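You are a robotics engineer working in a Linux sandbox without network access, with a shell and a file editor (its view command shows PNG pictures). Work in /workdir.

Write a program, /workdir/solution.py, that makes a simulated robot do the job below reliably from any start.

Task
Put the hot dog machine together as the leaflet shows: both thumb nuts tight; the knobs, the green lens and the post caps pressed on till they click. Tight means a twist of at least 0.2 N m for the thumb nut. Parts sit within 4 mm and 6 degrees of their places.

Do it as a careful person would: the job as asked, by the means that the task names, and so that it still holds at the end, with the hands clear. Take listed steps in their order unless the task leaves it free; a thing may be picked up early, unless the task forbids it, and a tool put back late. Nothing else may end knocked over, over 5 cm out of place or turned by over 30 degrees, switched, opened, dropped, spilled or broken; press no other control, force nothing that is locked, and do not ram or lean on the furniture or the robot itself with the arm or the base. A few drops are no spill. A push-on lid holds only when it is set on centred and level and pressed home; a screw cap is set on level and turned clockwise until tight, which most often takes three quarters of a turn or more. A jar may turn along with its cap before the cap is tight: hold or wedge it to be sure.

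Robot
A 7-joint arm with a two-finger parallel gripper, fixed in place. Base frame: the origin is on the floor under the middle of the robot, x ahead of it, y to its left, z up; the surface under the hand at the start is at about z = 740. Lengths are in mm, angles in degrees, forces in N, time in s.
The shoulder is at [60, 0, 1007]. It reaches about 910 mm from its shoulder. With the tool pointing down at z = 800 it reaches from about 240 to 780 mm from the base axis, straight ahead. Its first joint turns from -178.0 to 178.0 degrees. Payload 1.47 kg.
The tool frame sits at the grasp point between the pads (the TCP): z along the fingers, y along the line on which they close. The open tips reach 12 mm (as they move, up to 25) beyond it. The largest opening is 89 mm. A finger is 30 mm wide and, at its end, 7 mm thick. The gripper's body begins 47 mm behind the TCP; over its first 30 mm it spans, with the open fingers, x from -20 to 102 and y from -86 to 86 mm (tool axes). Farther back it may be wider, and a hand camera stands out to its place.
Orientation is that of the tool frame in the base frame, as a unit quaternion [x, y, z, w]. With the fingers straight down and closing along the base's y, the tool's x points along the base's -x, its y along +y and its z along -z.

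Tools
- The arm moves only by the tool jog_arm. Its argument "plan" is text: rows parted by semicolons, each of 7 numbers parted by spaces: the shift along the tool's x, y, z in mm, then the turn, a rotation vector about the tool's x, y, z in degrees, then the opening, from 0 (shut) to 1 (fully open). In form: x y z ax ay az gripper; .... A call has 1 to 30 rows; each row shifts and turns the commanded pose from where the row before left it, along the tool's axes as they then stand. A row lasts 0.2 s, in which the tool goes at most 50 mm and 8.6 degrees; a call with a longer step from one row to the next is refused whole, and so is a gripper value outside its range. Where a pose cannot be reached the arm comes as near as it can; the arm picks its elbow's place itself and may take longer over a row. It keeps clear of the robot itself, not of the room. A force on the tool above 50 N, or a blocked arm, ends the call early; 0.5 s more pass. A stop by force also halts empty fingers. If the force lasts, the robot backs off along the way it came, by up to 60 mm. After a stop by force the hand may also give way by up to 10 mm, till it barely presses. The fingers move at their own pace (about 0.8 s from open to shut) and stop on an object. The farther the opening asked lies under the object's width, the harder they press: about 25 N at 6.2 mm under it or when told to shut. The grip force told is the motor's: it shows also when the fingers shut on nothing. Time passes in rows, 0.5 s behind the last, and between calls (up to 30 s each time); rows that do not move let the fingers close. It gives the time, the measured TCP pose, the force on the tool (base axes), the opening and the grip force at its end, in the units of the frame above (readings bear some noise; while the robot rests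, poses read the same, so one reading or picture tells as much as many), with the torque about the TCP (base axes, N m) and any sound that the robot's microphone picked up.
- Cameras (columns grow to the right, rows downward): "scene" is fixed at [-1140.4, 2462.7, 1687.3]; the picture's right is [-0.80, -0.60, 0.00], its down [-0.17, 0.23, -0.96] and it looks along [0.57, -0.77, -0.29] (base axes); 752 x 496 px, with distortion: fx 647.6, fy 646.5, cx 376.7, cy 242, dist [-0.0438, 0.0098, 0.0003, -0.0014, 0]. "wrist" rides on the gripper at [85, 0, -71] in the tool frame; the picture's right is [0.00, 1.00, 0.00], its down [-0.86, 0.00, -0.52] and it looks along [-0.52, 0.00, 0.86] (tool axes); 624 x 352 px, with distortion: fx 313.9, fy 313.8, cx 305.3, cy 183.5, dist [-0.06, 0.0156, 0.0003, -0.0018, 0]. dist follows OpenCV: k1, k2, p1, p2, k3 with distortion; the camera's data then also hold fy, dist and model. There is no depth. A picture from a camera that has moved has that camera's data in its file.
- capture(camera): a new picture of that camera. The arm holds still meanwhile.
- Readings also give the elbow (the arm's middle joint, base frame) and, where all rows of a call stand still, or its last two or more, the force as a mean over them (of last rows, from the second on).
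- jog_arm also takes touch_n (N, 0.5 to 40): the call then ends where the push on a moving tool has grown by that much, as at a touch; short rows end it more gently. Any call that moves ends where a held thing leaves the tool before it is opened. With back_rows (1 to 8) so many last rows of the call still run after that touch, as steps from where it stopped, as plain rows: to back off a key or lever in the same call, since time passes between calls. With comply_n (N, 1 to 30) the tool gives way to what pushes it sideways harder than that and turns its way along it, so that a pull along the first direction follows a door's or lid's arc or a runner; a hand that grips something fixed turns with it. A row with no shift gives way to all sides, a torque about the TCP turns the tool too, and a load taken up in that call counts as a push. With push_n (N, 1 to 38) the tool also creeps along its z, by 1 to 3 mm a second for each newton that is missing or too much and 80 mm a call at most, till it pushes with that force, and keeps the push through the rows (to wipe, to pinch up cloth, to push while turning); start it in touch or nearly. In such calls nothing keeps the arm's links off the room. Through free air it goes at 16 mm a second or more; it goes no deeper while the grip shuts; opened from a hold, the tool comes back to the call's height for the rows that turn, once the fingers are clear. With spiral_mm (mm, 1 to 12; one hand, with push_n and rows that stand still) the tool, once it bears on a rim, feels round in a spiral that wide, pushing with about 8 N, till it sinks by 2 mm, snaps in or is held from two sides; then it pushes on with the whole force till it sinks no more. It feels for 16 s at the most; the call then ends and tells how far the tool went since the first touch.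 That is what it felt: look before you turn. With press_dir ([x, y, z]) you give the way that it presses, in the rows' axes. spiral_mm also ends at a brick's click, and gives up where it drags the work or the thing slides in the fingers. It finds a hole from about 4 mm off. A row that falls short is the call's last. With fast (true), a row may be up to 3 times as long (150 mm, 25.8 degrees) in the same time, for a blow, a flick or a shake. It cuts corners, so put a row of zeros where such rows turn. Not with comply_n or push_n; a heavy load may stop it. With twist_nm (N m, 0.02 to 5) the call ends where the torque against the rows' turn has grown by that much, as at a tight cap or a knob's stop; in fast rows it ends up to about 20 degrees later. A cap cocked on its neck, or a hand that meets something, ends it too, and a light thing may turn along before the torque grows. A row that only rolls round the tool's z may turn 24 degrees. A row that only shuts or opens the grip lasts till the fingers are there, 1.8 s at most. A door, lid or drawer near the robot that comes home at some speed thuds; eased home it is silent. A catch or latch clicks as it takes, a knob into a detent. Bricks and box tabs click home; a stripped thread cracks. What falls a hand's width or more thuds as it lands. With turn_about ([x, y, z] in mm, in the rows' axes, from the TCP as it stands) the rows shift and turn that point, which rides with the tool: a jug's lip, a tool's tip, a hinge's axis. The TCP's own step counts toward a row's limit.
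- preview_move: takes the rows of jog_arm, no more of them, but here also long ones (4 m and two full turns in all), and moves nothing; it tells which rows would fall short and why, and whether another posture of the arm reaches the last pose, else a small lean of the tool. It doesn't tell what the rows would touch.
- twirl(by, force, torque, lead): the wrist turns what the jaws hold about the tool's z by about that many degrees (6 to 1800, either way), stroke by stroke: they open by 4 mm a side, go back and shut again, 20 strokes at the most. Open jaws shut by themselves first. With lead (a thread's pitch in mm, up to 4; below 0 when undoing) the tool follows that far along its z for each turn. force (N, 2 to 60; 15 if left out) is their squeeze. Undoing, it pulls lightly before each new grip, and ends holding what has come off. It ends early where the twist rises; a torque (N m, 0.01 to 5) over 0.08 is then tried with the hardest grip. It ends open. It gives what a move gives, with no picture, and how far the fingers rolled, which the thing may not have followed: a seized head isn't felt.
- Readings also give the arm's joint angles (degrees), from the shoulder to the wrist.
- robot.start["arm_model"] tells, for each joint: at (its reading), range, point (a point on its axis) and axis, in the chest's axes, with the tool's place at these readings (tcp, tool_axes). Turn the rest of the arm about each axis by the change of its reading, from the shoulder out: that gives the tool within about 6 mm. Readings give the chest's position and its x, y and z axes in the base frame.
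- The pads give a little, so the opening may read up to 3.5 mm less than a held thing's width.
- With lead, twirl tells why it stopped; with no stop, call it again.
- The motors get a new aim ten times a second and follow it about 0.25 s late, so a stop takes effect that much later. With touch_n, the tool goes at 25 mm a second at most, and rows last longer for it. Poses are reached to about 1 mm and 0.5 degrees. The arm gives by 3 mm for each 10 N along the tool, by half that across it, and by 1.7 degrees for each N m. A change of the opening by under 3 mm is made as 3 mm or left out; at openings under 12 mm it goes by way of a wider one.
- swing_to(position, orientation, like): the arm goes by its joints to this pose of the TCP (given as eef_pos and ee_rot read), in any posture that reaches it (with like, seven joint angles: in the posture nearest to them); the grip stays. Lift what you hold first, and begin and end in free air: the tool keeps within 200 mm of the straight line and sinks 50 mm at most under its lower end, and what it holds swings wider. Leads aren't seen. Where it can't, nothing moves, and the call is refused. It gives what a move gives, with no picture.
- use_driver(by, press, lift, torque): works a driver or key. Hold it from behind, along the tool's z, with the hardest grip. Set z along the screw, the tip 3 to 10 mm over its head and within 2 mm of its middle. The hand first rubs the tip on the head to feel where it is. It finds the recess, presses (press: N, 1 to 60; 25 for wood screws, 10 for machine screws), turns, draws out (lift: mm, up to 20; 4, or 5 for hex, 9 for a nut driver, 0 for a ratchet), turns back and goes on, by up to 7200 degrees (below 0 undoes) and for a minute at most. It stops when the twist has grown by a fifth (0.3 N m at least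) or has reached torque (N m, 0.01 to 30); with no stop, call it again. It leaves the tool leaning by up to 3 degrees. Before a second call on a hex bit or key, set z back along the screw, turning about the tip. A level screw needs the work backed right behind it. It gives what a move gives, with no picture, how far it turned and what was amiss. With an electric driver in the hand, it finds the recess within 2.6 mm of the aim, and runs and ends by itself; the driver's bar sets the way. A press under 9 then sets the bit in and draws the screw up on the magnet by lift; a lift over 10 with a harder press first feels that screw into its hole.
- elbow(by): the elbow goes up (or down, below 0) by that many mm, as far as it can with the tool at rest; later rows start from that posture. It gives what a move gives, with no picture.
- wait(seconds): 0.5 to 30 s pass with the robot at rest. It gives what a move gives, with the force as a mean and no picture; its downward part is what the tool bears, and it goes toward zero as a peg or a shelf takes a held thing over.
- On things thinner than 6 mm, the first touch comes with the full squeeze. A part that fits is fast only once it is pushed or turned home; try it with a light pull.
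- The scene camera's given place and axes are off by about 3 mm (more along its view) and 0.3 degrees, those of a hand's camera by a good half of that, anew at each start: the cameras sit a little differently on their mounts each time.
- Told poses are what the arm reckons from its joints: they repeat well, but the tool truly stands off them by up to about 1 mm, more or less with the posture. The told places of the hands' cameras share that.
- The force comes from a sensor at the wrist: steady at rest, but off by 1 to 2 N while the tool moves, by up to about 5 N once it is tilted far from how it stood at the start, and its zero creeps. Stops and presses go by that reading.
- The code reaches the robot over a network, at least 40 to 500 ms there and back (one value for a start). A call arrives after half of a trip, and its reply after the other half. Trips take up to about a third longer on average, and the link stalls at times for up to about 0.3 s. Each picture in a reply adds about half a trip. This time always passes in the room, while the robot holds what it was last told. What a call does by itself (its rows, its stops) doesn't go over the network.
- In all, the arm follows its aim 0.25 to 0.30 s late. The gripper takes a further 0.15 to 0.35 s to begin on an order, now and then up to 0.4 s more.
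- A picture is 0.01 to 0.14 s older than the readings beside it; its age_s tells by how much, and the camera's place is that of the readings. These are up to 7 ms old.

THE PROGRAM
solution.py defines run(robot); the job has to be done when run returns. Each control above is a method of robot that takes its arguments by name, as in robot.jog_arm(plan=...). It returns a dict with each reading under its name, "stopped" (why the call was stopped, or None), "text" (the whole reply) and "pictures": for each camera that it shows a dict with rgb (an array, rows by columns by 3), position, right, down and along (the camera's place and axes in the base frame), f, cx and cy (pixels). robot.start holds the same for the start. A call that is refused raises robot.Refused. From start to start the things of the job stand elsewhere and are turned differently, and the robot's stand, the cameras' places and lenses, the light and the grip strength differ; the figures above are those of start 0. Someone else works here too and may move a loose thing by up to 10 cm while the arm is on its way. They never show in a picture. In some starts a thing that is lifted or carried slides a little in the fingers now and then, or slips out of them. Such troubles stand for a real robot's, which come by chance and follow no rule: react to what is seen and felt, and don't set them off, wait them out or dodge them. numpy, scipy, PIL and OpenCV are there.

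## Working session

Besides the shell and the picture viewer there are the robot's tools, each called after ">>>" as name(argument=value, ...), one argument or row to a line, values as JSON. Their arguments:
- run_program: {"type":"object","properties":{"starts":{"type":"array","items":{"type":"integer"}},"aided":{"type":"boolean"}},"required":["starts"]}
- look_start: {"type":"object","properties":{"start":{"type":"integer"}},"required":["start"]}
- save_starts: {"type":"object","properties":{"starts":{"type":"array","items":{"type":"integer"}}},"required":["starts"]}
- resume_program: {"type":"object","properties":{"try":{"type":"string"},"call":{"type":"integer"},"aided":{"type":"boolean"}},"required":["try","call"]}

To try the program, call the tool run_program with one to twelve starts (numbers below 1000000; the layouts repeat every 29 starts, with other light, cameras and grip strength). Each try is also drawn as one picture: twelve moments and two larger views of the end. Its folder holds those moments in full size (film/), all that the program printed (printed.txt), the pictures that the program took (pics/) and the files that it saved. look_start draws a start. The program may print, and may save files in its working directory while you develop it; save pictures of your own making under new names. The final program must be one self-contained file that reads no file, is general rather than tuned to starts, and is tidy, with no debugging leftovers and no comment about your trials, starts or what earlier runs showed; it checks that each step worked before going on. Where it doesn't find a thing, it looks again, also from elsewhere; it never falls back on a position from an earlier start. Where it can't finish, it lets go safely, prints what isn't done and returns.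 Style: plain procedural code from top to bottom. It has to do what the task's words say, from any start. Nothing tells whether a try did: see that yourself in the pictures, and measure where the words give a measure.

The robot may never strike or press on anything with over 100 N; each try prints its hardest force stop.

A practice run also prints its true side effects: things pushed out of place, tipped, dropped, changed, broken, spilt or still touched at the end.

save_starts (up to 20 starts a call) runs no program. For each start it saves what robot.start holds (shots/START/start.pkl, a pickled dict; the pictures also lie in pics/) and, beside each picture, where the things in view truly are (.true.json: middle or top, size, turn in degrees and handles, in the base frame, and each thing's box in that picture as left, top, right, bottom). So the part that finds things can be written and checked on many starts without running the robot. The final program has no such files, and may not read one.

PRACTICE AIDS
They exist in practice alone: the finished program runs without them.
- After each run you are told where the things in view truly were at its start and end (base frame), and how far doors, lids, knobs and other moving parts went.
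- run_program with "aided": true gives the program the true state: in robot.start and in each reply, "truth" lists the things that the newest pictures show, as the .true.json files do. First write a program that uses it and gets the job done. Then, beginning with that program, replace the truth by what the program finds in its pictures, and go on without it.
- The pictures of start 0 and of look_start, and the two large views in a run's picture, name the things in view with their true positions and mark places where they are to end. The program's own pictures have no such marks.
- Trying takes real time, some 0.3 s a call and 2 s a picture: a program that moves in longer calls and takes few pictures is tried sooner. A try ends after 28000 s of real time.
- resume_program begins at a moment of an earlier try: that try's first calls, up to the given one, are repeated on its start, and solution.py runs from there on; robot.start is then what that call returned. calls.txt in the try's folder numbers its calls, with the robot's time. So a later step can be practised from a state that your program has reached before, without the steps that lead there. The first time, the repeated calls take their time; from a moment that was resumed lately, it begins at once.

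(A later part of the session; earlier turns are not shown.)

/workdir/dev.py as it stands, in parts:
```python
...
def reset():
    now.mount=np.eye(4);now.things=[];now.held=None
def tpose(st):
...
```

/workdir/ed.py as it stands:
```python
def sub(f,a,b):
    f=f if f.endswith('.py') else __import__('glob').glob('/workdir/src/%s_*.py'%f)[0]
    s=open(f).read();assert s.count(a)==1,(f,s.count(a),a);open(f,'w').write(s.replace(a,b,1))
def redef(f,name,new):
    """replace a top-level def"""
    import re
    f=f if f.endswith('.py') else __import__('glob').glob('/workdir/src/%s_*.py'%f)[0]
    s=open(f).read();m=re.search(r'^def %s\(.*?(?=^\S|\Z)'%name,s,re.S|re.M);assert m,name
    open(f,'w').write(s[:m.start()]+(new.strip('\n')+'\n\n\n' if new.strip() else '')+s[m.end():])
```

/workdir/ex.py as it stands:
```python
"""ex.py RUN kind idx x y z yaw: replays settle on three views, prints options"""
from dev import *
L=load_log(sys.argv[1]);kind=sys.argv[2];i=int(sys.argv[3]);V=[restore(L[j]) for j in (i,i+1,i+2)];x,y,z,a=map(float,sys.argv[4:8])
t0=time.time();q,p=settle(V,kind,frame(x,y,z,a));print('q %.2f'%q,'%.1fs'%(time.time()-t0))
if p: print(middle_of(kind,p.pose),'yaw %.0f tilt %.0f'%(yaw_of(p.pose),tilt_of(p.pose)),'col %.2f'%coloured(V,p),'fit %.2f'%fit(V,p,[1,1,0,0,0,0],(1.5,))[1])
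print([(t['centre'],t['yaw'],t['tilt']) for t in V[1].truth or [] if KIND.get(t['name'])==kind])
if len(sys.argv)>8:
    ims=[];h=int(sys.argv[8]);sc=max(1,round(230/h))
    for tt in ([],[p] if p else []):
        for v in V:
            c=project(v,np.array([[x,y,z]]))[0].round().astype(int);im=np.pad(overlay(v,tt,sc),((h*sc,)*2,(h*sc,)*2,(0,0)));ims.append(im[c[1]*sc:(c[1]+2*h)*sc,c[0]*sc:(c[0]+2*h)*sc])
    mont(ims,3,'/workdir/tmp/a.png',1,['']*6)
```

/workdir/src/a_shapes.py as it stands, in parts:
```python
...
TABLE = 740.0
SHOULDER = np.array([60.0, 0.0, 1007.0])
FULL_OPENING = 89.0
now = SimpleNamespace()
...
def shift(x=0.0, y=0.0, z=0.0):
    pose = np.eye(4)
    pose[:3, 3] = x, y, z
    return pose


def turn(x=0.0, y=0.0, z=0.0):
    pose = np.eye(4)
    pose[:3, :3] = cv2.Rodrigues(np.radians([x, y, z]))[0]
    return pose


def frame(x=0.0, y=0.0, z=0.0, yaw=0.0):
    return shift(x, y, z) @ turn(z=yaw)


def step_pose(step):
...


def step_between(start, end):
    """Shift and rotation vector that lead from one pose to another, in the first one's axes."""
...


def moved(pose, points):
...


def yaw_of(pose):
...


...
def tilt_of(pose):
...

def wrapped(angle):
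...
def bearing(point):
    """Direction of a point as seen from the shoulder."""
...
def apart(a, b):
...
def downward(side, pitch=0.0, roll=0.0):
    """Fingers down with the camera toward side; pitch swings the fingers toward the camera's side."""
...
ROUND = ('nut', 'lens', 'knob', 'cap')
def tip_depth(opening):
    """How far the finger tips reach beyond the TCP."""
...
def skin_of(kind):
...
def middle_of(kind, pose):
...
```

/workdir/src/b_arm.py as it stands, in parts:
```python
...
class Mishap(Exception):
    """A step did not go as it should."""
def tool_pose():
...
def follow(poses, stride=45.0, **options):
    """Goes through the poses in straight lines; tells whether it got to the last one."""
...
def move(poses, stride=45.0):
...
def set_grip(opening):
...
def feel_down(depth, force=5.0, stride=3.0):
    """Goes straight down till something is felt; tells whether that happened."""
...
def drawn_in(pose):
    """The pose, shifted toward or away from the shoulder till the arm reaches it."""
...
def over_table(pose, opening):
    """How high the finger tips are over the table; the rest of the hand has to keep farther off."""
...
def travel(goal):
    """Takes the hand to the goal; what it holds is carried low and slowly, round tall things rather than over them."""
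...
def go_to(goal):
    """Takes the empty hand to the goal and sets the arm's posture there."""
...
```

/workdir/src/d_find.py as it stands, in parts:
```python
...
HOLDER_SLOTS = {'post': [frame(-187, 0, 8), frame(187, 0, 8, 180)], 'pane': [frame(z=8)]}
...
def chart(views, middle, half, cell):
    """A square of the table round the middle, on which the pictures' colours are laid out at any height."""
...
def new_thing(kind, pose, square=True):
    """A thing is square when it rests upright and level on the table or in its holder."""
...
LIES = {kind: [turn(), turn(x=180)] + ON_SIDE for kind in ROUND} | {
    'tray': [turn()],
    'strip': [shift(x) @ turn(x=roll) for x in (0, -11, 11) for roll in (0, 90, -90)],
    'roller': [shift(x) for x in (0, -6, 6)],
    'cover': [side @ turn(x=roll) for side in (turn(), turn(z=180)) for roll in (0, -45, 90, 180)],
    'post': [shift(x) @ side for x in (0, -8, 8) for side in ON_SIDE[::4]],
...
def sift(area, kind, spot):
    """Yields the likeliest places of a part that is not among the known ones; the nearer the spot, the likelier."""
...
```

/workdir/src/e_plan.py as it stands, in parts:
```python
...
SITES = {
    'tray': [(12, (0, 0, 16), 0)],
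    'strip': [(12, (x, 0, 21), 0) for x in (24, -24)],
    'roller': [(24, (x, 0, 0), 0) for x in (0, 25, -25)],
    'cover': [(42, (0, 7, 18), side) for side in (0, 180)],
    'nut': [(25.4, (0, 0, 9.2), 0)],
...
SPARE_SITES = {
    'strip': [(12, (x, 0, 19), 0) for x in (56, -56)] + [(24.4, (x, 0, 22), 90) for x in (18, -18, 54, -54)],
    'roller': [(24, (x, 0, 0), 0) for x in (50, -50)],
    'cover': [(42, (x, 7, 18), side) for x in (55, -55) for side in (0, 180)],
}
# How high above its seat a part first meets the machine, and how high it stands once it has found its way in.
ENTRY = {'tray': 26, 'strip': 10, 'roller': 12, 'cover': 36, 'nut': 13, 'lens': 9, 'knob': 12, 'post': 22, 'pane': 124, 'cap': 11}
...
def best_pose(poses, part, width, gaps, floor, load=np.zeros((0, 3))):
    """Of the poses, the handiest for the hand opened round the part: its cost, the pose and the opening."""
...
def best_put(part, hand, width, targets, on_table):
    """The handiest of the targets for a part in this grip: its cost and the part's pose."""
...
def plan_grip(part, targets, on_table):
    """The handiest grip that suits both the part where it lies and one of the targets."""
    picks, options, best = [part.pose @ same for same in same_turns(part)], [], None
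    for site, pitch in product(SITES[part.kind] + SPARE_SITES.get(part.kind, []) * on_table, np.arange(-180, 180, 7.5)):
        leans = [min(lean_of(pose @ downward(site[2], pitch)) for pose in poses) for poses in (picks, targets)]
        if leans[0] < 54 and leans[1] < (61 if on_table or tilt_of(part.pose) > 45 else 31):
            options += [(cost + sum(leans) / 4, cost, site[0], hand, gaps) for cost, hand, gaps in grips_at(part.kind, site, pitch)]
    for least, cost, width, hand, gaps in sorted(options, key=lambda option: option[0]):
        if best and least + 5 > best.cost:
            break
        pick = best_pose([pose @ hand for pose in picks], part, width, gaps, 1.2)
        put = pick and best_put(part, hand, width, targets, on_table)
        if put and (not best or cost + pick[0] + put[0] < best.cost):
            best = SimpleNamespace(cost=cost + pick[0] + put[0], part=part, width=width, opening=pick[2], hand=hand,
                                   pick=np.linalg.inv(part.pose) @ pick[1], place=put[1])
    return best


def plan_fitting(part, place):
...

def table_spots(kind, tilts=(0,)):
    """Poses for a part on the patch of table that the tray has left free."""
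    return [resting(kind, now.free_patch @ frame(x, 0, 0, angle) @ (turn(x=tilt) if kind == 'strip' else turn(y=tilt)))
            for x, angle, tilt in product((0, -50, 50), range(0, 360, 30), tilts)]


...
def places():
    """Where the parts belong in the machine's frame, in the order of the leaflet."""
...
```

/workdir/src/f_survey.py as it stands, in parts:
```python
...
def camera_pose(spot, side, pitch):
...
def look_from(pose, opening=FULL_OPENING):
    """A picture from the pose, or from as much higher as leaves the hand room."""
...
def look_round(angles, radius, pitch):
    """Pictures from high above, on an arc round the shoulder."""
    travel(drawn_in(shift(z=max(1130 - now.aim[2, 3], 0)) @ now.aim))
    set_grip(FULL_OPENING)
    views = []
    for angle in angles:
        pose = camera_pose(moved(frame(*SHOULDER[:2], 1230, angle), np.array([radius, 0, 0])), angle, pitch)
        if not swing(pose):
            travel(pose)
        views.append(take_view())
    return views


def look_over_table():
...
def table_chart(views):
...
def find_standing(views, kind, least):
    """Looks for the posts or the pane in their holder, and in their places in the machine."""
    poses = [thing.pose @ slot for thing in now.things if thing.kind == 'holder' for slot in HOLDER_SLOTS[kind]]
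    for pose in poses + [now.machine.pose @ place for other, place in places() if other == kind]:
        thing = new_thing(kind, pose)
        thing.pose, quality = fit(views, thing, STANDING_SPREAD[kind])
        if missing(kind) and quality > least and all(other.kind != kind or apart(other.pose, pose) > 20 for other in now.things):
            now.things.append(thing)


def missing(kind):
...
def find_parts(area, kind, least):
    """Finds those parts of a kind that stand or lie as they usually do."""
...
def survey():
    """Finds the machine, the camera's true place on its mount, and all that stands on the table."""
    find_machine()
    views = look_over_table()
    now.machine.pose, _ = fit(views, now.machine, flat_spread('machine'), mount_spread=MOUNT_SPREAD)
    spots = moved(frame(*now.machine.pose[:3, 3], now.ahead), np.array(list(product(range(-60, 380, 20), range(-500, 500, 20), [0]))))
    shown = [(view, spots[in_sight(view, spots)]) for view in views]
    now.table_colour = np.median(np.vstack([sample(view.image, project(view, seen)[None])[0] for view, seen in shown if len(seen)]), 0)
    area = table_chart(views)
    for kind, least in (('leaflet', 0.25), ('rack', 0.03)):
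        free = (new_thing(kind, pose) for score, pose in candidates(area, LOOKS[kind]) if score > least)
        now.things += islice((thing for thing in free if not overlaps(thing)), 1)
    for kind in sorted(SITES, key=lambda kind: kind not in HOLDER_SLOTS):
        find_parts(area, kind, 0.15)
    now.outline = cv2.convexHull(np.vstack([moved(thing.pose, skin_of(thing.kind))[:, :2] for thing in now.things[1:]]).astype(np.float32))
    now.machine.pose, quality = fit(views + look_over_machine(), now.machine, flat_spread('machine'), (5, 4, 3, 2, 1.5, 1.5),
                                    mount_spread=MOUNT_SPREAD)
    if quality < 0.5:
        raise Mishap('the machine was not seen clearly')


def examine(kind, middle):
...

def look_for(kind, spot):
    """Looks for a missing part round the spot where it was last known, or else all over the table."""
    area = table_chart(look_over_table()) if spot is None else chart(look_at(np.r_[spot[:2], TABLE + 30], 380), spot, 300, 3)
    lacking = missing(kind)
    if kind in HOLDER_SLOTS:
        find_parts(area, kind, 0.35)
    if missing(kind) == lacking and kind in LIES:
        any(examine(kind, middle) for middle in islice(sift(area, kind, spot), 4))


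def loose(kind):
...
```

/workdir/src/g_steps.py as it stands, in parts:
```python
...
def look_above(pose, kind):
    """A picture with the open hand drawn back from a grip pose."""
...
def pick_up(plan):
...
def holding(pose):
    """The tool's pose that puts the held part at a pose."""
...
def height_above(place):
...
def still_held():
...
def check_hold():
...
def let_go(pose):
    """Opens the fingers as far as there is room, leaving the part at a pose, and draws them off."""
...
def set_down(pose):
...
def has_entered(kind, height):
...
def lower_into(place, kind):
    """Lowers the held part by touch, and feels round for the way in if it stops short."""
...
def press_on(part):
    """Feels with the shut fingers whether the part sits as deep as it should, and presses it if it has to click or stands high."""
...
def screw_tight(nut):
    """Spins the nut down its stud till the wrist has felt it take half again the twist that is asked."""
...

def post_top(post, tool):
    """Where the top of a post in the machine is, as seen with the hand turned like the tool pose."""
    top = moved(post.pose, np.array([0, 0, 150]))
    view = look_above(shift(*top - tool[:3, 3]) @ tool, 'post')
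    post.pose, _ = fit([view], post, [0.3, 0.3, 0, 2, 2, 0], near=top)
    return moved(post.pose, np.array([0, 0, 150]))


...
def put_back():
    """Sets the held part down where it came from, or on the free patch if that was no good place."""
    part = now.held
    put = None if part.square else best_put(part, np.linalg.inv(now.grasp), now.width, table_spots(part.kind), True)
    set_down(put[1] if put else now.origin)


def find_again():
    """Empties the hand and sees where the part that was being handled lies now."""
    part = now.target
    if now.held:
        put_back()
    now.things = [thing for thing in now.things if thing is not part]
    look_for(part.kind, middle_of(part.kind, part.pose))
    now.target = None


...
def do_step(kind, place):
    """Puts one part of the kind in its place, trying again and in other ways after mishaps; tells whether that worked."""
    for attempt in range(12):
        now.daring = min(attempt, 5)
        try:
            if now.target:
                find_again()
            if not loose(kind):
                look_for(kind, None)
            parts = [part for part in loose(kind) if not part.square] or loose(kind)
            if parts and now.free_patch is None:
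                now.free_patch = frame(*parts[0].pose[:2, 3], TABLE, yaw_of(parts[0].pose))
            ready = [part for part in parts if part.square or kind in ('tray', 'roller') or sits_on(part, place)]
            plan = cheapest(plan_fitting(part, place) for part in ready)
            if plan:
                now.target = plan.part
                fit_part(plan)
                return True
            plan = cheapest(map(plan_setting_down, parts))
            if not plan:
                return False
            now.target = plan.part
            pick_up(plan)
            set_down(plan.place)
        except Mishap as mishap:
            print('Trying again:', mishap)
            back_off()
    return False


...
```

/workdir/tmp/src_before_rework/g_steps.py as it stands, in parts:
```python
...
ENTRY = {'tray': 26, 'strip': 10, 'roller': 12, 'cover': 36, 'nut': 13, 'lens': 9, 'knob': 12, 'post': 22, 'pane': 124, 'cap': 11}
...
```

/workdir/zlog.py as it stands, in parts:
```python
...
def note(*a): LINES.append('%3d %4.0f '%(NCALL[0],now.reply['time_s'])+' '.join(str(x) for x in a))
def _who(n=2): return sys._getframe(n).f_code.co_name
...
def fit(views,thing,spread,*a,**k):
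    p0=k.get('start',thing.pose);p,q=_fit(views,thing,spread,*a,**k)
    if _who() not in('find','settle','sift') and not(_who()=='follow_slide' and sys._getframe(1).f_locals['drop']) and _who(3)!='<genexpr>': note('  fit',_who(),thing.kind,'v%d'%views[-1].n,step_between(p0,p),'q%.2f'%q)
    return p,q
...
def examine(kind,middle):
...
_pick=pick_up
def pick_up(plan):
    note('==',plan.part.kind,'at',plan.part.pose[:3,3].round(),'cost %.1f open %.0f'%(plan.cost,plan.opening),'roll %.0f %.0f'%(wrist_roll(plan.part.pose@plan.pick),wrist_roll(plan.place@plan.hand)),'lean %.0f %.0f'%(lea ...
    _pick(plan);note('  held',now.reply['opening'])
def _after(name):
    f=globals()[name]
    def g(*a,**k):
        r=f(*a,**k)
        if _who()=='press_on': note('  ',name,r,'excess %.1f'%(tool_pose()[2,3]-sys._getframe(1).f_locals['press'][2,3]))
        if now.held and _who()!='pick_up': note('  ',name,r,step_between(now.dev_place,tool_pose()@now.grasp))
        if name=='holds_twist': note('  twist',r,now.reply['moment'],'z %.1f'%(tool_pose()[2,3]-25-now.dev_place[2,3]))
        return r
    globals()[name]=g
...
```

```bash
cd /workdir && cat > e3.py <<'E'
from ed import *
import re
sub('e',"""    for site, pitch in product(SITES[part.kind] + SPARE_SITES.get(part.kind, []) * on_table, np.arange(-180, 180, 7.5)):""",
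"""    sites = LYING_POST_SITES if part.kind == 'post' and not part.square else SITES[part.kind] + SPARE_SITES.get(part.kind, []) * on_table
    for site, pitch in product(sites, np.arange(-180, 180, 7.5)):""")
sub('e',"# How high above its seat","LYING_POST_SITES = [(18, (0, 0, z), 0) for z in (90, 110)]\n# How high above its seat")
redef('f','look_at','''
def varied(amount):
    """Nothing at first; after mishaps, a growing share of the amount, either way."""
    return now.chance.uniform(-amount, amount) * now.daring / 5


def look_at(spot, distance):
    """Pictures of a spot from above and from two sides."""
    views = []
    for side, pitch in ((100, 0), (0, 22), (-100, 0)):
        side += bearing(spot) + varied(40)
        views.append(look_from(camera_pose(spot - distance * (downward(side, pitch) @ turn(y=-22))[:3, 2], side, pitch)))
    return views
''')
sub('f',"""    for angle in angles:
        pose = camera_pose(moved(frame(*SHOULDER[:2], 1230, angle), np.array([radius, 0, 0])), angle, pitch)
""","""    for angle in np.add(angles, varied(13)):
        pose = camera_pose(moved(frame(*SHOULDER[:2], 1230, angle), np.array([radius - abs(varied(160)), 0, 0])), angle, pitch)
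""")
sub('f','''    """Finds the machine, the camera's true place on its mount, and all that stands on the table."""
''','''    """Finds the machine, the camera's true place on its mount, and all that stands on the table."""
    now.things, now.mount = [new_thing('stand', frame(*SHOULDER[:2], TABLE))], np.eye(4)
''')
sub('f',"""        raise Mishap('the machine was not seen clearly')
""","""        raise Mishap('the machine was not seen clearly')
    return True
""")
sub('f',"""        if missing(kind) and quality > least and all(other.kind != kind or apart(other.pose, pose) > 20 for other in now.things):
""","""        if missing(kind) and quality > least and all(other.kind != kind or apart(other.pose, pose) > 20 for other in now.things):
            thing.examined = apart(pose, now.machine.pose) < 190 and pose[2, 3] > TABLE + 40
""")
sub('f',"thing.examined = apart(pose, now.machine.pose) < 190 and pose[2, 3] > TABLE + 40","thing.examined = pose[2, 3] > TABLE + 40")
redef('f','look_for','''
def look_for(kind, spot):
    """Looks for a missing part round the spot where it was last known, or else all over the table; tells whether it was found."""
    area = table_chart(look_over_table()) if spot is None else chart(look_at(np.r_[spot[:2], TABLE + 30], 380), spot, 300, 3)
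    lacking = missing(kind)
    if kind in HOLDER_SLOTS:
        find_parts(area, kind, 0.35)
    return missing(kind) < lacking or kind in LIES and any(examine(kind, middle) for middle in islice(sift(area, kind, spot), 4))
''')
s=open('src/g_steps.py').read()
s=s[:s.index('def post_top')]+'''def view_post(post, tool):
    """Sees how a post in the machine leans, with the hand turned like the tool pose; gives the picture."""
    view = look_above(shift(*top_of(post) - tool[:3, 3]) @ tool, 'post')
    post.pose, _ = fit([view], post, [0.3, 0.3, 0, 2, 2, 0], near=top_of(post))
    return view


def top_of(post):
    return moved(post.pose, np.array([0, 0, 150]))


def groove_turn(post):
    """By how much the groove of a post in the machine is turned from where it was thought to be."""
    view = view_post(post, downward(bearing(post.pose[:3, 3])))
    return max((0, 90, 180, 270), key=lambda angle: fit([view], new_thing('groove', post.pose @ turn(z=angle)), [0.3, 0.3, 0, 0, 0, 0], (2, 1.5))[1])


def find_groove(middle, sideways, heights, end):
    """Lets one corner of the pane into its post's groove by short trials; tells whether it went in."""
    def hold_pane(height):
        heights[end] = height
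        slopes = np.degrees([heights[1] - heights[0], sideways[0] - sideways[1]]) / 296
        move([holding(middle @ shift(6 * end - 3, np.mean(sideways), np.mean(heights)) @ turn(0, *slopes))], 5)
        return np.array(now.reply['moment']) @ middle[:3, 1]

    for sideways[end] in (0, 0.8, -0.8, 1.6, -1.6, 2.4, -2.4, 0.4, -0.4, 1.2, -1.2, 3.2, -3.2):
        at_rest = hold_pane(3)
        if all(abs(hold_pane(height) - at_rest) < 0.08 for height in (0, -1.5, -3, -4.5, -6)):
            return True
        hold_pane(3)
    return False


def lower_pane(place, tops):
    """Feels for the posts' tops with the pane's edge, then lets it into the grooves, one corner after the other."""
    tops = sorted(tops, key=lambda top: -top @ place[:3, 0])
    middle = frame(*np.mean(tops, 0), np.degrees(np.arctan2(*(tops[0] - tops[1])[1::-1])))
    for _ in range(3):
        move([holding(middle @ shift(0, 4.5, 14))], 10)
        if feel_down(24, 6, 2):
            now.grasp = now.grasp @ step_pose(step_between(tool_pose() @ now.grasp, middle) * [0, 0, 1, 0, 1, 0])
            move([shift(z=7) @ now.aim])
            sideways, heights = [0, 0], [3, 9]
            if all(find_groove(middle, sideways, heights, end) for end in (0, 1)):
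                move([middle @ shift(-3) @ np.linalg.inv(middle) @ now.aim], 3)
                feel_down(ENTRY['pane'], 6, 4)
        check_hold()
        if height_above(place) < 8:
            return
        move([shift(z=20 - height_above(middle)) @ now.aim], 10)
    raise Mishap('the pane did not go into the grooves')


def sits_on(part, place):
    """Whether a small part is on its pin already; it may be fast there, and must not be pulled."""
    return part.kind in ROUND and tilt_of(part.pose) < 15 and apart(part.pose, place) < 5 and has_entered(part.kind, part.pose[2, 3] - place[2, 3])


def fit_part(plan):
    """Takes a part to its place, makes it fast and checks it there."""
    part, place = plan.part, plan.place
    posts = [thing for thing in now.things if thing.kind == 'post' and thing.done]
    if part.kind == 'pane':
        for post in posts:
            view_post(post, place @ plan.hand)
    if part.kind == 'cap':
        post = min(posts, key=lambda post: apart(post.pose, place))
        view_post(post, place @ plan.hand)
        place = shift(*(top_of(post) - place[:3, 3]) * [1, 1, 0]) @ place
    if sits_on(part, place):
        part.pose = place
        travel(shift(z=40) @ place @ plan.hand)
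    else:
        pick_up(plan)
        travel(holding(shift(z=ENTRY[part.kind] + 16) @ place))
        now.clicked = False
        if part.kind == 'pane':
            lower_pane(place, [top_of(post) for post in posts])
        else:
            lower_into(place, part.kind)
        let_go(place)
    if part.kind == 'nut':
        screw_tight(part)
    press_on(part)
    if part.kind == 'post':
        part.pose = place @ turn(z=groove_turn(part))
    part.square, part.examined = True, True
    part.done = part.kind != 'post' or abs(wrapped(yaw_of(part.pose) - yaw_of(now.place))) < 45
    now.target = None


def tip_upright(cover):
    """Sweeps the shut fingers over the ridge of a cover that has keeled over, against the way that it fell."""
    way = -cover.pose[:3, 2] * [1, 1, 0] / np.linalg.norm(cover.pose[:2, 2])
    start = shift(*middle_of('cover', cover.pose) - 45 * way)
    level = moved(cover.pose, skin_of('cover'))[:, 2].max() - 5 - TABLE
    poses = [start @ downward(yaw_of(cover.pose) + side, pitch) @ shift(z=-tip_depth(0)) for side, pitch in product(range(0, 360, 90), (0, 15, 30))]
    best = best_pose([shift(z=level - over_table(pose, 0)) @ pose for pose in poses], cover, 0, (0,), 5)
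    if not best:
        raise Mishap('there is no room to set the cover upright')
    go_to(shift(z=40) @ best[1])
    set_grip(0)
    if not feel_down(40, 6, 5):
        follow([shift(*62 * way) @ now.aim], 4, touch_n=8)
    move([shift(z=40) @ now.aim], 15)


# ---------------------------------------------------------------- the job

def back_off():
    """After a mishap: finds out whether the part is still held, and draws the hand up."""
    if now.held:
        set_grip(0)
        now.held.pose = tool_pose() @ now.grasp
        now.held = now.held if still_held() else None
    follow([drawn_in(shift(z=25) @ now.aim)], 10)


def put_back():
    """Sets the held part down where it came from, or on the free patch if that was no good place."""
    part = now.held
    put = None if part.square else best_put(part, np.linalg.inv(now.grasp), now.width, table_spots(part.kind, upright_tilts(part)[0]), True)
    set_down(put[1] if put else now.origin)


def find_again():
    """Empties the hand and sees where the part that was being handled lies now."""
    if now.held:
        put_back()
    part, now.target = now.target, None
    now.things = [thing for thing in now.things if thing is not part]
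    if not look_for(part.kind, middle_of(part.kind, part.pose)) and loose(part.kind):
        look_for(part.kind, None)


def cheapest(plans):
    return min(filter(None, plans), key=lambda plan: plan.cost, default=None)


def do_step(kind, place):
    """Puts a part of the kind in its place, or else makes one easier to take; tells whether the place is filled."""
    if now.target:
        find_again()
    if not loose(kind) and not look_for(kind, None):
        raise Mishap('no %s was found' % kind)
    parts = [part for part in loose(kind) if part.examined] or loose(kind)
    if now.free_patch is None:
        now.free_patch = frame(*parts[0].pose[:2, 3], TABLE, yaw_of(parts[0].pose))
    ready = [part for part in parts if part.square or kind in ('tray', 'roller', 'post') or sits_on(part, place)]
    fitting = cheapest(plan_fitting(part, place) for part in ready)
    plan = fitting or cheapest(map(plan_setting_down, parts))
    part = now.target = plan.part if plan else parts[0]
    if fitting:
        fit_part(plan)
        if kind == 'post':
            part.pose = plan.place @ turn(z=groove_turn(part))
        part.square, part.examined, now.target = True, True, None
        part.done = kind != 'post' or np.allclose(part.pose, place)
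    elif plan:
        pick_up(plan)
        set_down(plan.place)
    elif kind == 'cover' and 25 < tilt_of(part.pose) < 110:
        tip_upright(part)
    else:
        raise Mishap('there is no way to grip the %s' % kind)
    return part.done


def persist(tries, action, *arguments):
    """Repeats an action, each time a little differently, till it tells that it is done."""
    for attempt in range(tries):
        now.daring = min(attempt, 5)
        try:
            if action(*arguments):
                return True
        except Mishap as mishap:
            print('Trouble:', mishap)
            back_off()
    return False


def run(robot):
    now.robot, now.reply, now.grip, now.clicked, now.chance = robot, robot.start, FULL_OPENING, False, np.random.default_rng(0)
    now.aim, now.held, now.target, now.free_patch = tool_pose(), None, None, None
    steps = places()
    if persist(4, survey):
        while steps and persist(12, do_step, steps[0][0], now.machine.pose @ steps[0][1]):
            steps.pop(0)
    if now.held and not persist(2, put_back):
        feel_down(400, 3, 5)
        set_grip(now.width + 6)
    follow([drawn_in(shift(z=1100 - now.aim[2, 3]) @ now.aim)])
    print('Not done: ' + ', '.join(kind for kind, _ in steps) if steps else 'The hot dog machine is put together.')
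'''
s=s.replace('''    if part.kind == 'post':
        part.pose = place @ turn(z=groove_turn(part))
    part.square, part.examined = True, True
    part.done = part.kind != 'post' or abs(wrapped(yaw_of(part.pose) - yaw_of(now.place))) < 45
    now.target = None
''','')
s=s.replace("    set_down(put[1] if put else now.origin)\n","    set_down(put[1] if put else now.origin)\n    return True\n")
open('src/g_steps.py','w').write(s)
redef('e','plan_setting_down','''
def upright_tilts(part):
    """The tilts to set a part down with, the best first: it falls upright from them, but one on its head goes on its side."""
    if part.kind == 'post' or (part.kind in ROUND and tilt_of(part.pose) > 115):
        return [(90, -90), (100, -100)]
    return [(0,)] + [(12, -12)] * (part.kind in ROUND + ('strip',)) + [(24, -24)] * (part.kind in ROUND)


def plan_setting_down(part):
    """A plan that brings the part nearer, and nearer to upright."""
    return next(filter(None, (plan_grip(part, table_spots(part.kind, tilts), True) for tilts in upright_tilts(part))), None)
''')
sub('e',"def table_spots(kind, tilts=(0,)):","def table_spots(kind, tilts):")
sub('zlog.py',"def _after(name):","""_gt=groove_turn
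def groove_turn(post):
    r=_gt(post);note('  groove',r);return r
def _after(name):""")
sub('zlog.py',"if _who() not in('find','settle','sift') and not(_who()=='follow_slide' and sys._getframe(1).f_locals['drop']) and _who(3)!='<genexpr>':","if _who() not in('find','settle','sift') and _who(3)!='<genexpr>':")
sub('zlog.py',"_pick(plan);note('  held',now.reply['opening'])","_pick(plan);note('  held',now.reply['opening'],'F',now.reply['contact_force'])")
sub('dev.py',"    now.mount=np.eye(4);now.things=[];now.held=None","    now.mount=np.eye(4);now.things=[];now.held=None;now.daring=0;now.chance=np.random.default_rng(0)")
E
python3 e3.py && ./build.sh && python3 ex.py 022_start0 strip 37 453 -199 754 66;python3 ex.py 022_start0 strip 55 411 -186 754 123; python3 ex.py 022_start3 cover 45 456 -466 749 3;python3 ex.py 021_start3 nut 104 247 -255 747 3; cat t34.py
```

```text
1504 solution.py
q 0.90 4.8s
[ 457.68 -188.32  754.  ] yaw 66 tilt 0 col 0.60 fit 0.86
[([458.0, -188.0, 754.0], 156.0, 0), ([408.0, 253.0, 829.0], 90.0, 0)]
q 0.90 4.7s
[ 411.01 -185.89  754.  ] yaw 123 tilt 0 col 0.46 fit 0.85
[([411.0, -186.0, 754.0], -147.0, 0), ([408.0, 253.0, 829.0], 90.0, 0)]
q 0.88 3.6s
[ 455.31 -465.38  749.19] yaw 3 tilt 45 col 0.90 fit 0.83
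[([430.0, 146.0, 836.0], 90.0, 0), ([455.0, -465.0, 749.0], -87.0, 44)]
q 0.88 3.2s
[ 246.57 -255.23  747.2 ] yaw 2 tilt 180 col 0.94 fit 0.82
[([246.0, -255.0, 747.0], -104.0, 180)]
"""offline: sift on the logged search views (runs of look_at views)"""
from dev import *
NAME={v:k for k,v in KIND.items()}
for run in sys.argv[1:]:
    L=load_log(run);i=0;seen=set()
    while i<len(L):
        if 'look_at' in L[i]['tag'] and i+2<len(L) and 'look_at' in L[i+2]['tag']:
            kind=L[i]['tag'].split()[-1];V=[restore(l) for l in L[i:i+3]];c=np.mean([v.tool[:3,3] for v in V],0)
            T={tuple(t['centre']):t for v in V for t in v.truth or [] if t['name']==NAME.get(kind)}
            T=[t for t in T.values() if not any(o.kind==kind and np.linalg.norm(middle_of(kind,o.pose)-t['centre'])<15 for o in now.things)]
            key=str([t['centre'] for t in T])
            if c[2]>1000 and key not in seen:
                seen.add(key);t0=time.time();area=chart(V,c,300,3);M=list(islice(sift(area,kind,c),1))
                print(run,i,kind,'truth',[(t['centre'],t['yaw'],t['tilt']) for t in T],'t %.0f'%(time.time()-t0))
                for m in M[:3]:
                    q,p=settle(V,kind,m)
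                    if p: print('    ',middle_of(kind,p.pose).round(),'yaw %.0f tilt %.0f q %.2f'%(yaw_of(p.pose),tilt_of(p.pose),q),p.square)
            i+=3
        else: i+=1
```

```bash
cd /workdir && ls && wc -l src/*.py solution.py && cat build.sh && cat src/g_steps.py
```

```text
__pycache__
base.py
body.py
build.sh
crop.py
dev.py
e1.py
e2.py
e3.py
ed.py
ex.py
geo.py
mont.py
nt.sh
off.py
pics
prep.py
q.py
q2.py
q3.py
q4.py
res.py
runs
sh.py
shots
slides.py
solution.py
src
start0
t1.py
t10.py
t11.py
t12.py
t13.py
t14.py
t15.py
t16.py
t17.py
t18.py
t19.py
t2.py
t20.py
t21.py
t22.py
t23.py
t24.py
t25.py
t26.py
t27.py
t28.py
t29.py
t3.py
t30.py
t31.py
t32.py
t33.py
t34.py
t35.py
t4.py
t5.py
t6.py
t7.py
t8.py
t9.py
tmp
tr.py
trial.py
tw.py
zlog.py
   253 src/a_shapes.py
   207 src/b_arm.py
   111 src/c_fit.py
   234 src/d_find.py
   132 src/e_plan.py
   152 src/f_survey.py
   339 src/g_steps.py
  1504 solution.py
  2932 total
#!/bin/bash
cd /workdir; if [ "$1" = final ]; then cat src/[a-y]_*.py > solution.py; else cat src/[a-y]_*.py zlog.py $1 > solution.py; fi; python3 -m py_compile solution.py && wc -l solution.py
# ---------------------------------------------------------------- handling a part

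# From how far back a long part is looked at before it is gripped.
HOVER = {'roller': 150, 'tray': 120, 'strip': 80, 'cover': 90, 'pane': 110}
# Other poses that a part could be mistaken for from afar, in its own frame.
LIKENESSES = {'strip': [shift(-11.6), shift(11.6)], 'cover': [shift(y=14) @ turn(z=180)],
              'roller': [shift(z=12), shift(z=-12), turn(y=4), turn(y=-4)]}
CLICKING = ('lens', 'knob', 'cap')


def look_above(pose, kind):
    """A picture with the open hand drawn back from a grip pose."""
    return look_from(pose @ shift(z=-HOVER.get(kind, 60)), FULL_OPENING if kind in HOVER else 50)


def refit(view, part, start):
    """A loose part's pose by a new picture, and how well it fits there."""
    if part.kind in STANDING_SPREAD and part.square:
        return fit([view], part, STANDING_SPREAD[part.kind], start=start)
    return fit([view], part, [3, 3, 0, 0, 0, 1.5], start=start, pivot=shift(*middle_of(part.kind, start)))


def confirm(view, part, far, likenesses=()):
    """Sets a loose part's pose by a new picture; raises if it does not lie as it was thought to."""
    pose, quality = refit(view, part, part.pose)
    if quality < 0.3 or apart(pose, part.pose) > far or any(refit(view, part, pose @ other)[1] > quality + 0.08 for other in likenesses):
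        raise Mishap('the %s is not where it was' % part.kind)
    part.pose = pose


def pick_up(plan):
    part = plan.part
    confirm(look_above(part.pose @ plan.pick, part.kind), part, 12, [] if part.examined else LIKENESSES.get(part.kind, []))
    goal = part.pose @ plan.pick
    if part.kind in STANDING_SPREAD and part.square:
        tip, upright = shift(z=tip_depth(plan.width)), frame(yaw=yaw_of(part.pose)) @ plan.pick
        goal = shift(*(goal @ tip)[:3, 3] - (upright @ tip)[:3, 3]) @ upright
    set_grip(plan.opening)
    travel(shift(z=34) @ goal)
    if feel_down(34, 6, 5):
        if tool_pose()[2, 3] > goal[2, 3] + 2.5:
            raise Mishap('the fingers met something beside the %s' % part.kind)
        move([shift(z=1) @ now.aim])
    if not through_pane(now.aim, part):
        confirm(take_view(), part, 5)
    set_grip(0)
    if abs(now.reply['opening'] - plan.width) > 3.6:
        set_grip(plan.opening)
        raise Mishap('the fingers missed the %s' % part.kind)
    offset = step_between(tool_pose(), part.pose @ plan.pick) * [1, 0, 1, 0, 1, 0]
    now.held, now.width, now.grasp = part, plan.width, step_pose(offset) @ np.linalg.inv(plan.hand)
    now.origin = part.pose @ plan.pick @ np.linalg.inv(plan.hand)
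    move([shift(z=16) @ now.aim], 8)


def holding(pose):
    """The tool's pose that puts the held part at a pose."""
    return pose @ np.linalg.inv(now.grasp)


def height_above(place):
    return (tool_pose() @ now.grasp)[2, 3] - place[2, 3]


def still_held():
    return abs(now.reply['opening'] - now.width) < 3.6


def check_hold():
    if not still_held():
        raise Mishap('the %s slipped out of the fingers' % now.held.kind)


def let_go(pose):
    """Opens the fingers as far as there is room, leaving the part at a pose, and draws them off."""
    part = now.held
    part.pose, now.held = pose, None
    gaps = [gap for gap in (4, 3) if clearance(now.aim, hand_points(now.width + 2 * gap), [part]) > 1
            and distance_to(SHAPES[part.kind], moved(np.linalg.inv(now.grasp), hand_points(now.width + 2 * gap))).min() > 2]
    set_grip(now.width + 2 * max(gaps, default=2))
    top = moved(pose, skin_of(part.kind))[:, 2].max()
    move([shift(z=max(top + 20 - TABLE - over_table(now.aim, now.width), 10)) @ now.aim], 12)


def set_down(pose):
    travel(holding(shift(z=22) @ pose))
    check_hold()
    feel_down(30, 3, 3)
    let_go(pose)


def has_entered(kind, height):
    return height < (ENTRY[kind] + ENTERED.get(kind, 0)) / 2


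def lower_into(place, kind):
    """Lowers the held part by touch, and feels round for the way in if it stops short."""
    for spiral in (3, 4, 6):
        feel_down(ENTRY[kind] + 22, 5, 2)
        check_hold()
        if height_above(place) > ENTERED.get(kind, 0) + 2.5:
            push_down(10, spiral_mm=spiral)
            check_hold()
        if has_entered(kind, height_above(place)) or (now.clicked and kind in CLICKING):
            return
        move([shift(z=12) @ now.aim, holding(shift(z=ENTRY[kind] + 16) @ place)], 8)
    raise Mishap('the %s did not go in' % kind)


def press_on(part):
    """Feels with the shut fingers whether the part sits as deep as it should, and presses it if it has to click or stands high."""
    x = moved(np.linalg.inv(part.pose), now.aim[:3, 3] + tip_depth(0) * now.aim[:3, 2])[0]
    spot = {'cover': (45, 0, 23), 'strip': (24 * np.sign(x), 0, 28), 'lens': (0, 0, 14.3)}.get(part.kind, (0, 0, bounds(part.kind)[1][2]))
    axes = shift(*-now.aim[:3, 3]) @ now.aim
    press = shift(*moved(part.pose, np.array(spot))) @ axes @ shift(np.clip(200 * axes[2, 0], -13, 13), 0, -tip_depth(0))
    set_grip(0)
    for force in (30, 38) if part.kind in CLICKING else (None, 12):
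        move([shift(z=ENTERED.get(part.kind, 0) + 9) @ press], 15)
        touched = feel_down(ENTERED.get(part.kind, 0) + 14, 4, 2)
        if touched and force:
            push_down(force)
        excess = tool_pose()[2, 3] - press[2, 3]
        move([shift(z=20) @ press], 15)
        if touched and abs(excess) < 2.6 and (now.clicked or part.kind not in CLICKING):
            return
    raise Mishap('the %s does not sit right' % part.kind)


def screw_tight(nut):
    """Spins the nut down its stud till the wrist has felt it take half again the twist that is asked."""
    side, turned = bearing(nut.pose[:3, 3]), 0

    def over_nut(height):
        return shift(*nut.pose[:3, 3] + [0, 0, height]) @ downward(side) @ shift(z=-tip_depth(26))

    travel(over_nut(32))
    set_grip(35)
    for _ in range(14):
        move([over_nut(3 + max(ENTERED['nut'] - turned / 360, 0))], 10)
        now.reply = now.robot.twirl(by=720 if turned < 2000 else 240, force=20, torque=0.3, lead=1.0)
        now.aim, tight = tool_pose(), 'torque asked' in str(now.reply['stopped'])
        turned += float(now.reply['fingers rolled'])
        set_grip(35)
        unwind()
        if tight:
            move([over_nut(32)], 12)
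            return
    raise Mishap('the nut did not get tight')


def view_post(post, tool):
    """Sees how a post in the machine leans, with the hand turned like the tool pose; gives the picture."""
    view = look_above(shift(*top_of(post) - tool[:3, 3]) @ tool, 'post')
    post.pose, _ = fit([view], post, [0.3, 0.3, 0, 2, 2, 0], near=top_of(post))
    return view


def top_of(post):
    return moved(post.pose, np.array([0, 0, 150]))


def groove_turn(post):
    """By how much the groove of a post in the machine is turned from where it was thought to be."""
    view = view_post(post, downward(bearing(post.pose[:3, 3])))
    return max((0, 90, 180, 270), key=lambda angle: fit([view], new_thing('groove', post.pose @ turn(z=angle)), [0.3, 0.3, 0, 0, 0, 0], (2, 1.5))[1])


def find_groove(middle, sideways, heights, end):
    """Lets one corner of the pane into its post's groove by short trials; tells whether it went in."""
    def hold_pane(height):
        heights[end] = height
        slopes = np.degrees([heights[1] - heights[0], sideways[0] - sideways[1]]) / 296
        move([holding(middle @ shift(6 * end - 3, np.mean(sideways), np.mean(heights)) @ turn(0, *slopes))], 5)
        return np.array(now.reply['moment']) @ middle[:3, 1]

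    for sideways[end] in (0, 0.8, -0.8, 1.6, -1.6, 2.4, -2.4, 0.4, -0.4, 1.2, -1.2, 3.2, -3.2):
        at_rest = hold_pane(3)
        if all(abs(hold_pane(height) - at_rest) < 0.08 for height in (0, -1.5, -3, -4.5, -6)):
            return True
        hold_pane(3)
    return False


def lower_pane(place, tops):
    """Feels for the posts' tops with the pane's edge, then lets it into the grooves, one corner after the other."""
    tops = sorted(tops, key=lambda top: -top @ place[:3, 0])
    middle = frame(*np.mean(tops, 0), np.degrees(np.arctan2(*(tops[0] - tops[1])[1::-1])))
    for _ in range(3):
        move([holding(middle @ shift(0, 4.5, 14))], 10)
        if feel_down(24, 6, 2):
            now.grasp = now.grasp @ step_pose(step_between(tool_pose() @ now.grasp, middle) * [0, 0, 1, 0, 1, 0])
            move([shift(z=7) @ now.aim])
            sideways, heights = [0, 0], [3, 9]
            if all(find_groove(middle, sideways, heights, end) for end in (0, 1)):
                move([middle @ shift(-3) @ np.linalg.inv(middle) @ now.aim], 3)
                feel_down(ENTRY['pane'], 6, 4)
        check_hold()
        if height_above(place) < 8:
            return
        move([shift(z=20 - height_above(middle)) @ now.aim], 10)
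    raise Mishap('the pane did not go into the grooves')


def sits_on(part, place):
    """Whether a small part is on its pin already; it may be fast there, and must not be pulled."""
    return part.kind in ROUND and tilt_of(part.pose) < 15 and apart(part.pose, place) < 5 and has_entered(part.kind, part.pose[2, 3] - place[2, 3])


def fit_part(plan):
    """Takes a part to its place, makes it fast and checks it there."""
    part, place = plan.part, plan.place
    posts = [thing for thing in now.things if thing.kind == 'post' and thing.done]
    if part.kind == 'pane':
        for post in posts:
            view_post(post, place @ plan.hand)
    if part.kind == 'cap':
        post = min(posts, key=lambda post: apart(post.pose, place))
        view_post(post, place @ plan.hand)
        place = shift(*(top_of(post) - place[:3, 3]) * [1, 1, 0]) @ place
    if sits_on(part, place):
        part.pose = place
        travel(shift(z=40) @ place @ plan.hand)
    else:
        pick_up(plan)
        travel(holding(shift(z=ENTRY[part.kind] + 16) @ place))
        now.clicked = False
        if part.kind == 'pane':
            lower_pane(place, [top_of(post) for post in posts])
        else:
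            lower_into(place, part.kind)
        let_go(place)
    if part.kind == 'nut':
        screw_tight(part)
    press_on(part)


def tip_upright(cover):
    """Sweeps the shut fingers over the ridge of a cover that has keeled over, against the way that it fell."""
    way = -cover.pose[:3, 2] * [1, 1, 0] / np.linalg.norm(cover.pose[:2, 2])
    start = shift(*middle_of('cover', cover.pose) - 45 * way)
    level = moved(cover.pose, skin_of('cover'))[:, 2].max() - 5 - TABLE
    poses = [start @ downward(yaw_of(cover.pose) + side, pitch) @ shift(z=-tip_depth(0)) for side, pitch in product(range(0, 360, 90), (0, 15, 30))]
    best = best_pose([shift(z=level - over_table(pose, 0)) @ pose for pose in poses], cover, 0, (0,), 5)
    if not best:
        raise Mishap('there is no room to set the cover upright')
    go_to(shift(z=40) @ best[1])
    set_grip(0)
    if not feel_down(40, 6, 5):
        follow([shift(*62 * way) @ now.aim], 4, touch_n=8)
    move([shift(z=40) @ now.aim], 15)


# ---------------------------------------------------------------- the job

def back_off():
    """After a mishap: finds out whether the part is still held, and draws the hand up."""
    if now.held:
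        set_grip(0)
        now.held.pose = tool_pose() @ now.grasp
        now.held = now.held if still_held() else None
    follow([drawn_in(shift(z=25) @ now.aim)], 10)


def put_back():
    """Sets the held part down where it came from, or on the free patch if that was no good place."""
    part = now.held
    put = None if part.square else best_put(part, np.linalg.inv(now.grasp), now.width, table_spots(part.kind, upright_tilts(part)[0]), True)
    set_down(put[1] if put else now.origin)
    return True


def find_again():
    """Empties the hand and sees where the part that was being handled lies now."""
    if now.held:
        put_back()
    part, now.target = now.target, None
    now.things = [thing for thing in now.things if thing is not part]
    if not look_for(part.kind, middle_of(part.kind, part.pose)) and loose(part.kind):
        look_for(part.kind, None)


def cheapest(plans):
    return min(filter(None, plans), key=lambda plan: plan.cost, default=None)


def do_step(kind, place):
    """Puts a part of the kind in its place, or else makes one easier to take; tells whether the place is filled."""
    if now.target:
        find_again()
    if not loose(kind) and not look_for(kind, None):
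        raise Mishap('no %s was found' % kind)
    parts = [part for part in loose(kind) if part.examined] or loose(kind)
    if now.free_patch is None:
        now.free_patch = frame(*parts[0].pose[:2, 3], TABLE, yaw_of(parts[0].pose))
    ready = [part for part in parts if part.square or kind in ('tray', 'roller', 'post') or sits_on(part, place)]
    fitting = cheapest(plan_fitting(part, place) for part in ready)
    plan = fitting or cheapest(map(plan_setting_down, parts))
    part = now.target = plan.part if plan else parts[0]
    if fitting:
        fit_part(plan)
        if kind == 'post':
            part.pose = plan.place @ turn(z=groove_turn(part))
        part.square, part.examined, now.target = True, True, None
        part.done = kind != 'post' or np.allclose(part.pose, place)
    elif plan:
        pick_up(plan)
        set_down(plan.place)
    elif kind == 'cover' and 25 < tilt_of(part.pose) < 110:
        tip_upright(part)
    else:
        raise Mishap('there is no way to grip the %s' % kind)
    return part.done


def persist(tries, action, *arguments):
    """Repeats an action, each time a little differently, till it tells that it is done."""
    for attempt in range(tries):
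        now.daring = min(attempt, 5)
        try:
            if action(*arguments):
                return True
        except Mishap as mishap:
            print('Trouble:', mishap)
            back_off()
    return False


def run(robot):
    now.robot, now.reply, now.grip, now.clicked, now.chance = robot, robot.start, FULL_OPENING, False, np.random.default_rng(0)
    now.aim, now.held, now.target, now.free_patch = tool_pose(), None, None, None
    steps = places()
    if persist(4, survey):
        while steps and persist(12, do_step, steps[0][0], now.machine.pose @ steps[0][1]):
            steps.pop(0)
    if now.held and not persist(2, put_back):
        feel_down(400, 3, 5)
        set_grip(now.width + 6)
    follow([drawn_in(shift(z=1100 - now.aim[2, 3]) @ now.aim)])
    print('Not done: ' + ', '.join(kind for kind, _ in steps) if steps else 'The hot dog machine is put together.')
```

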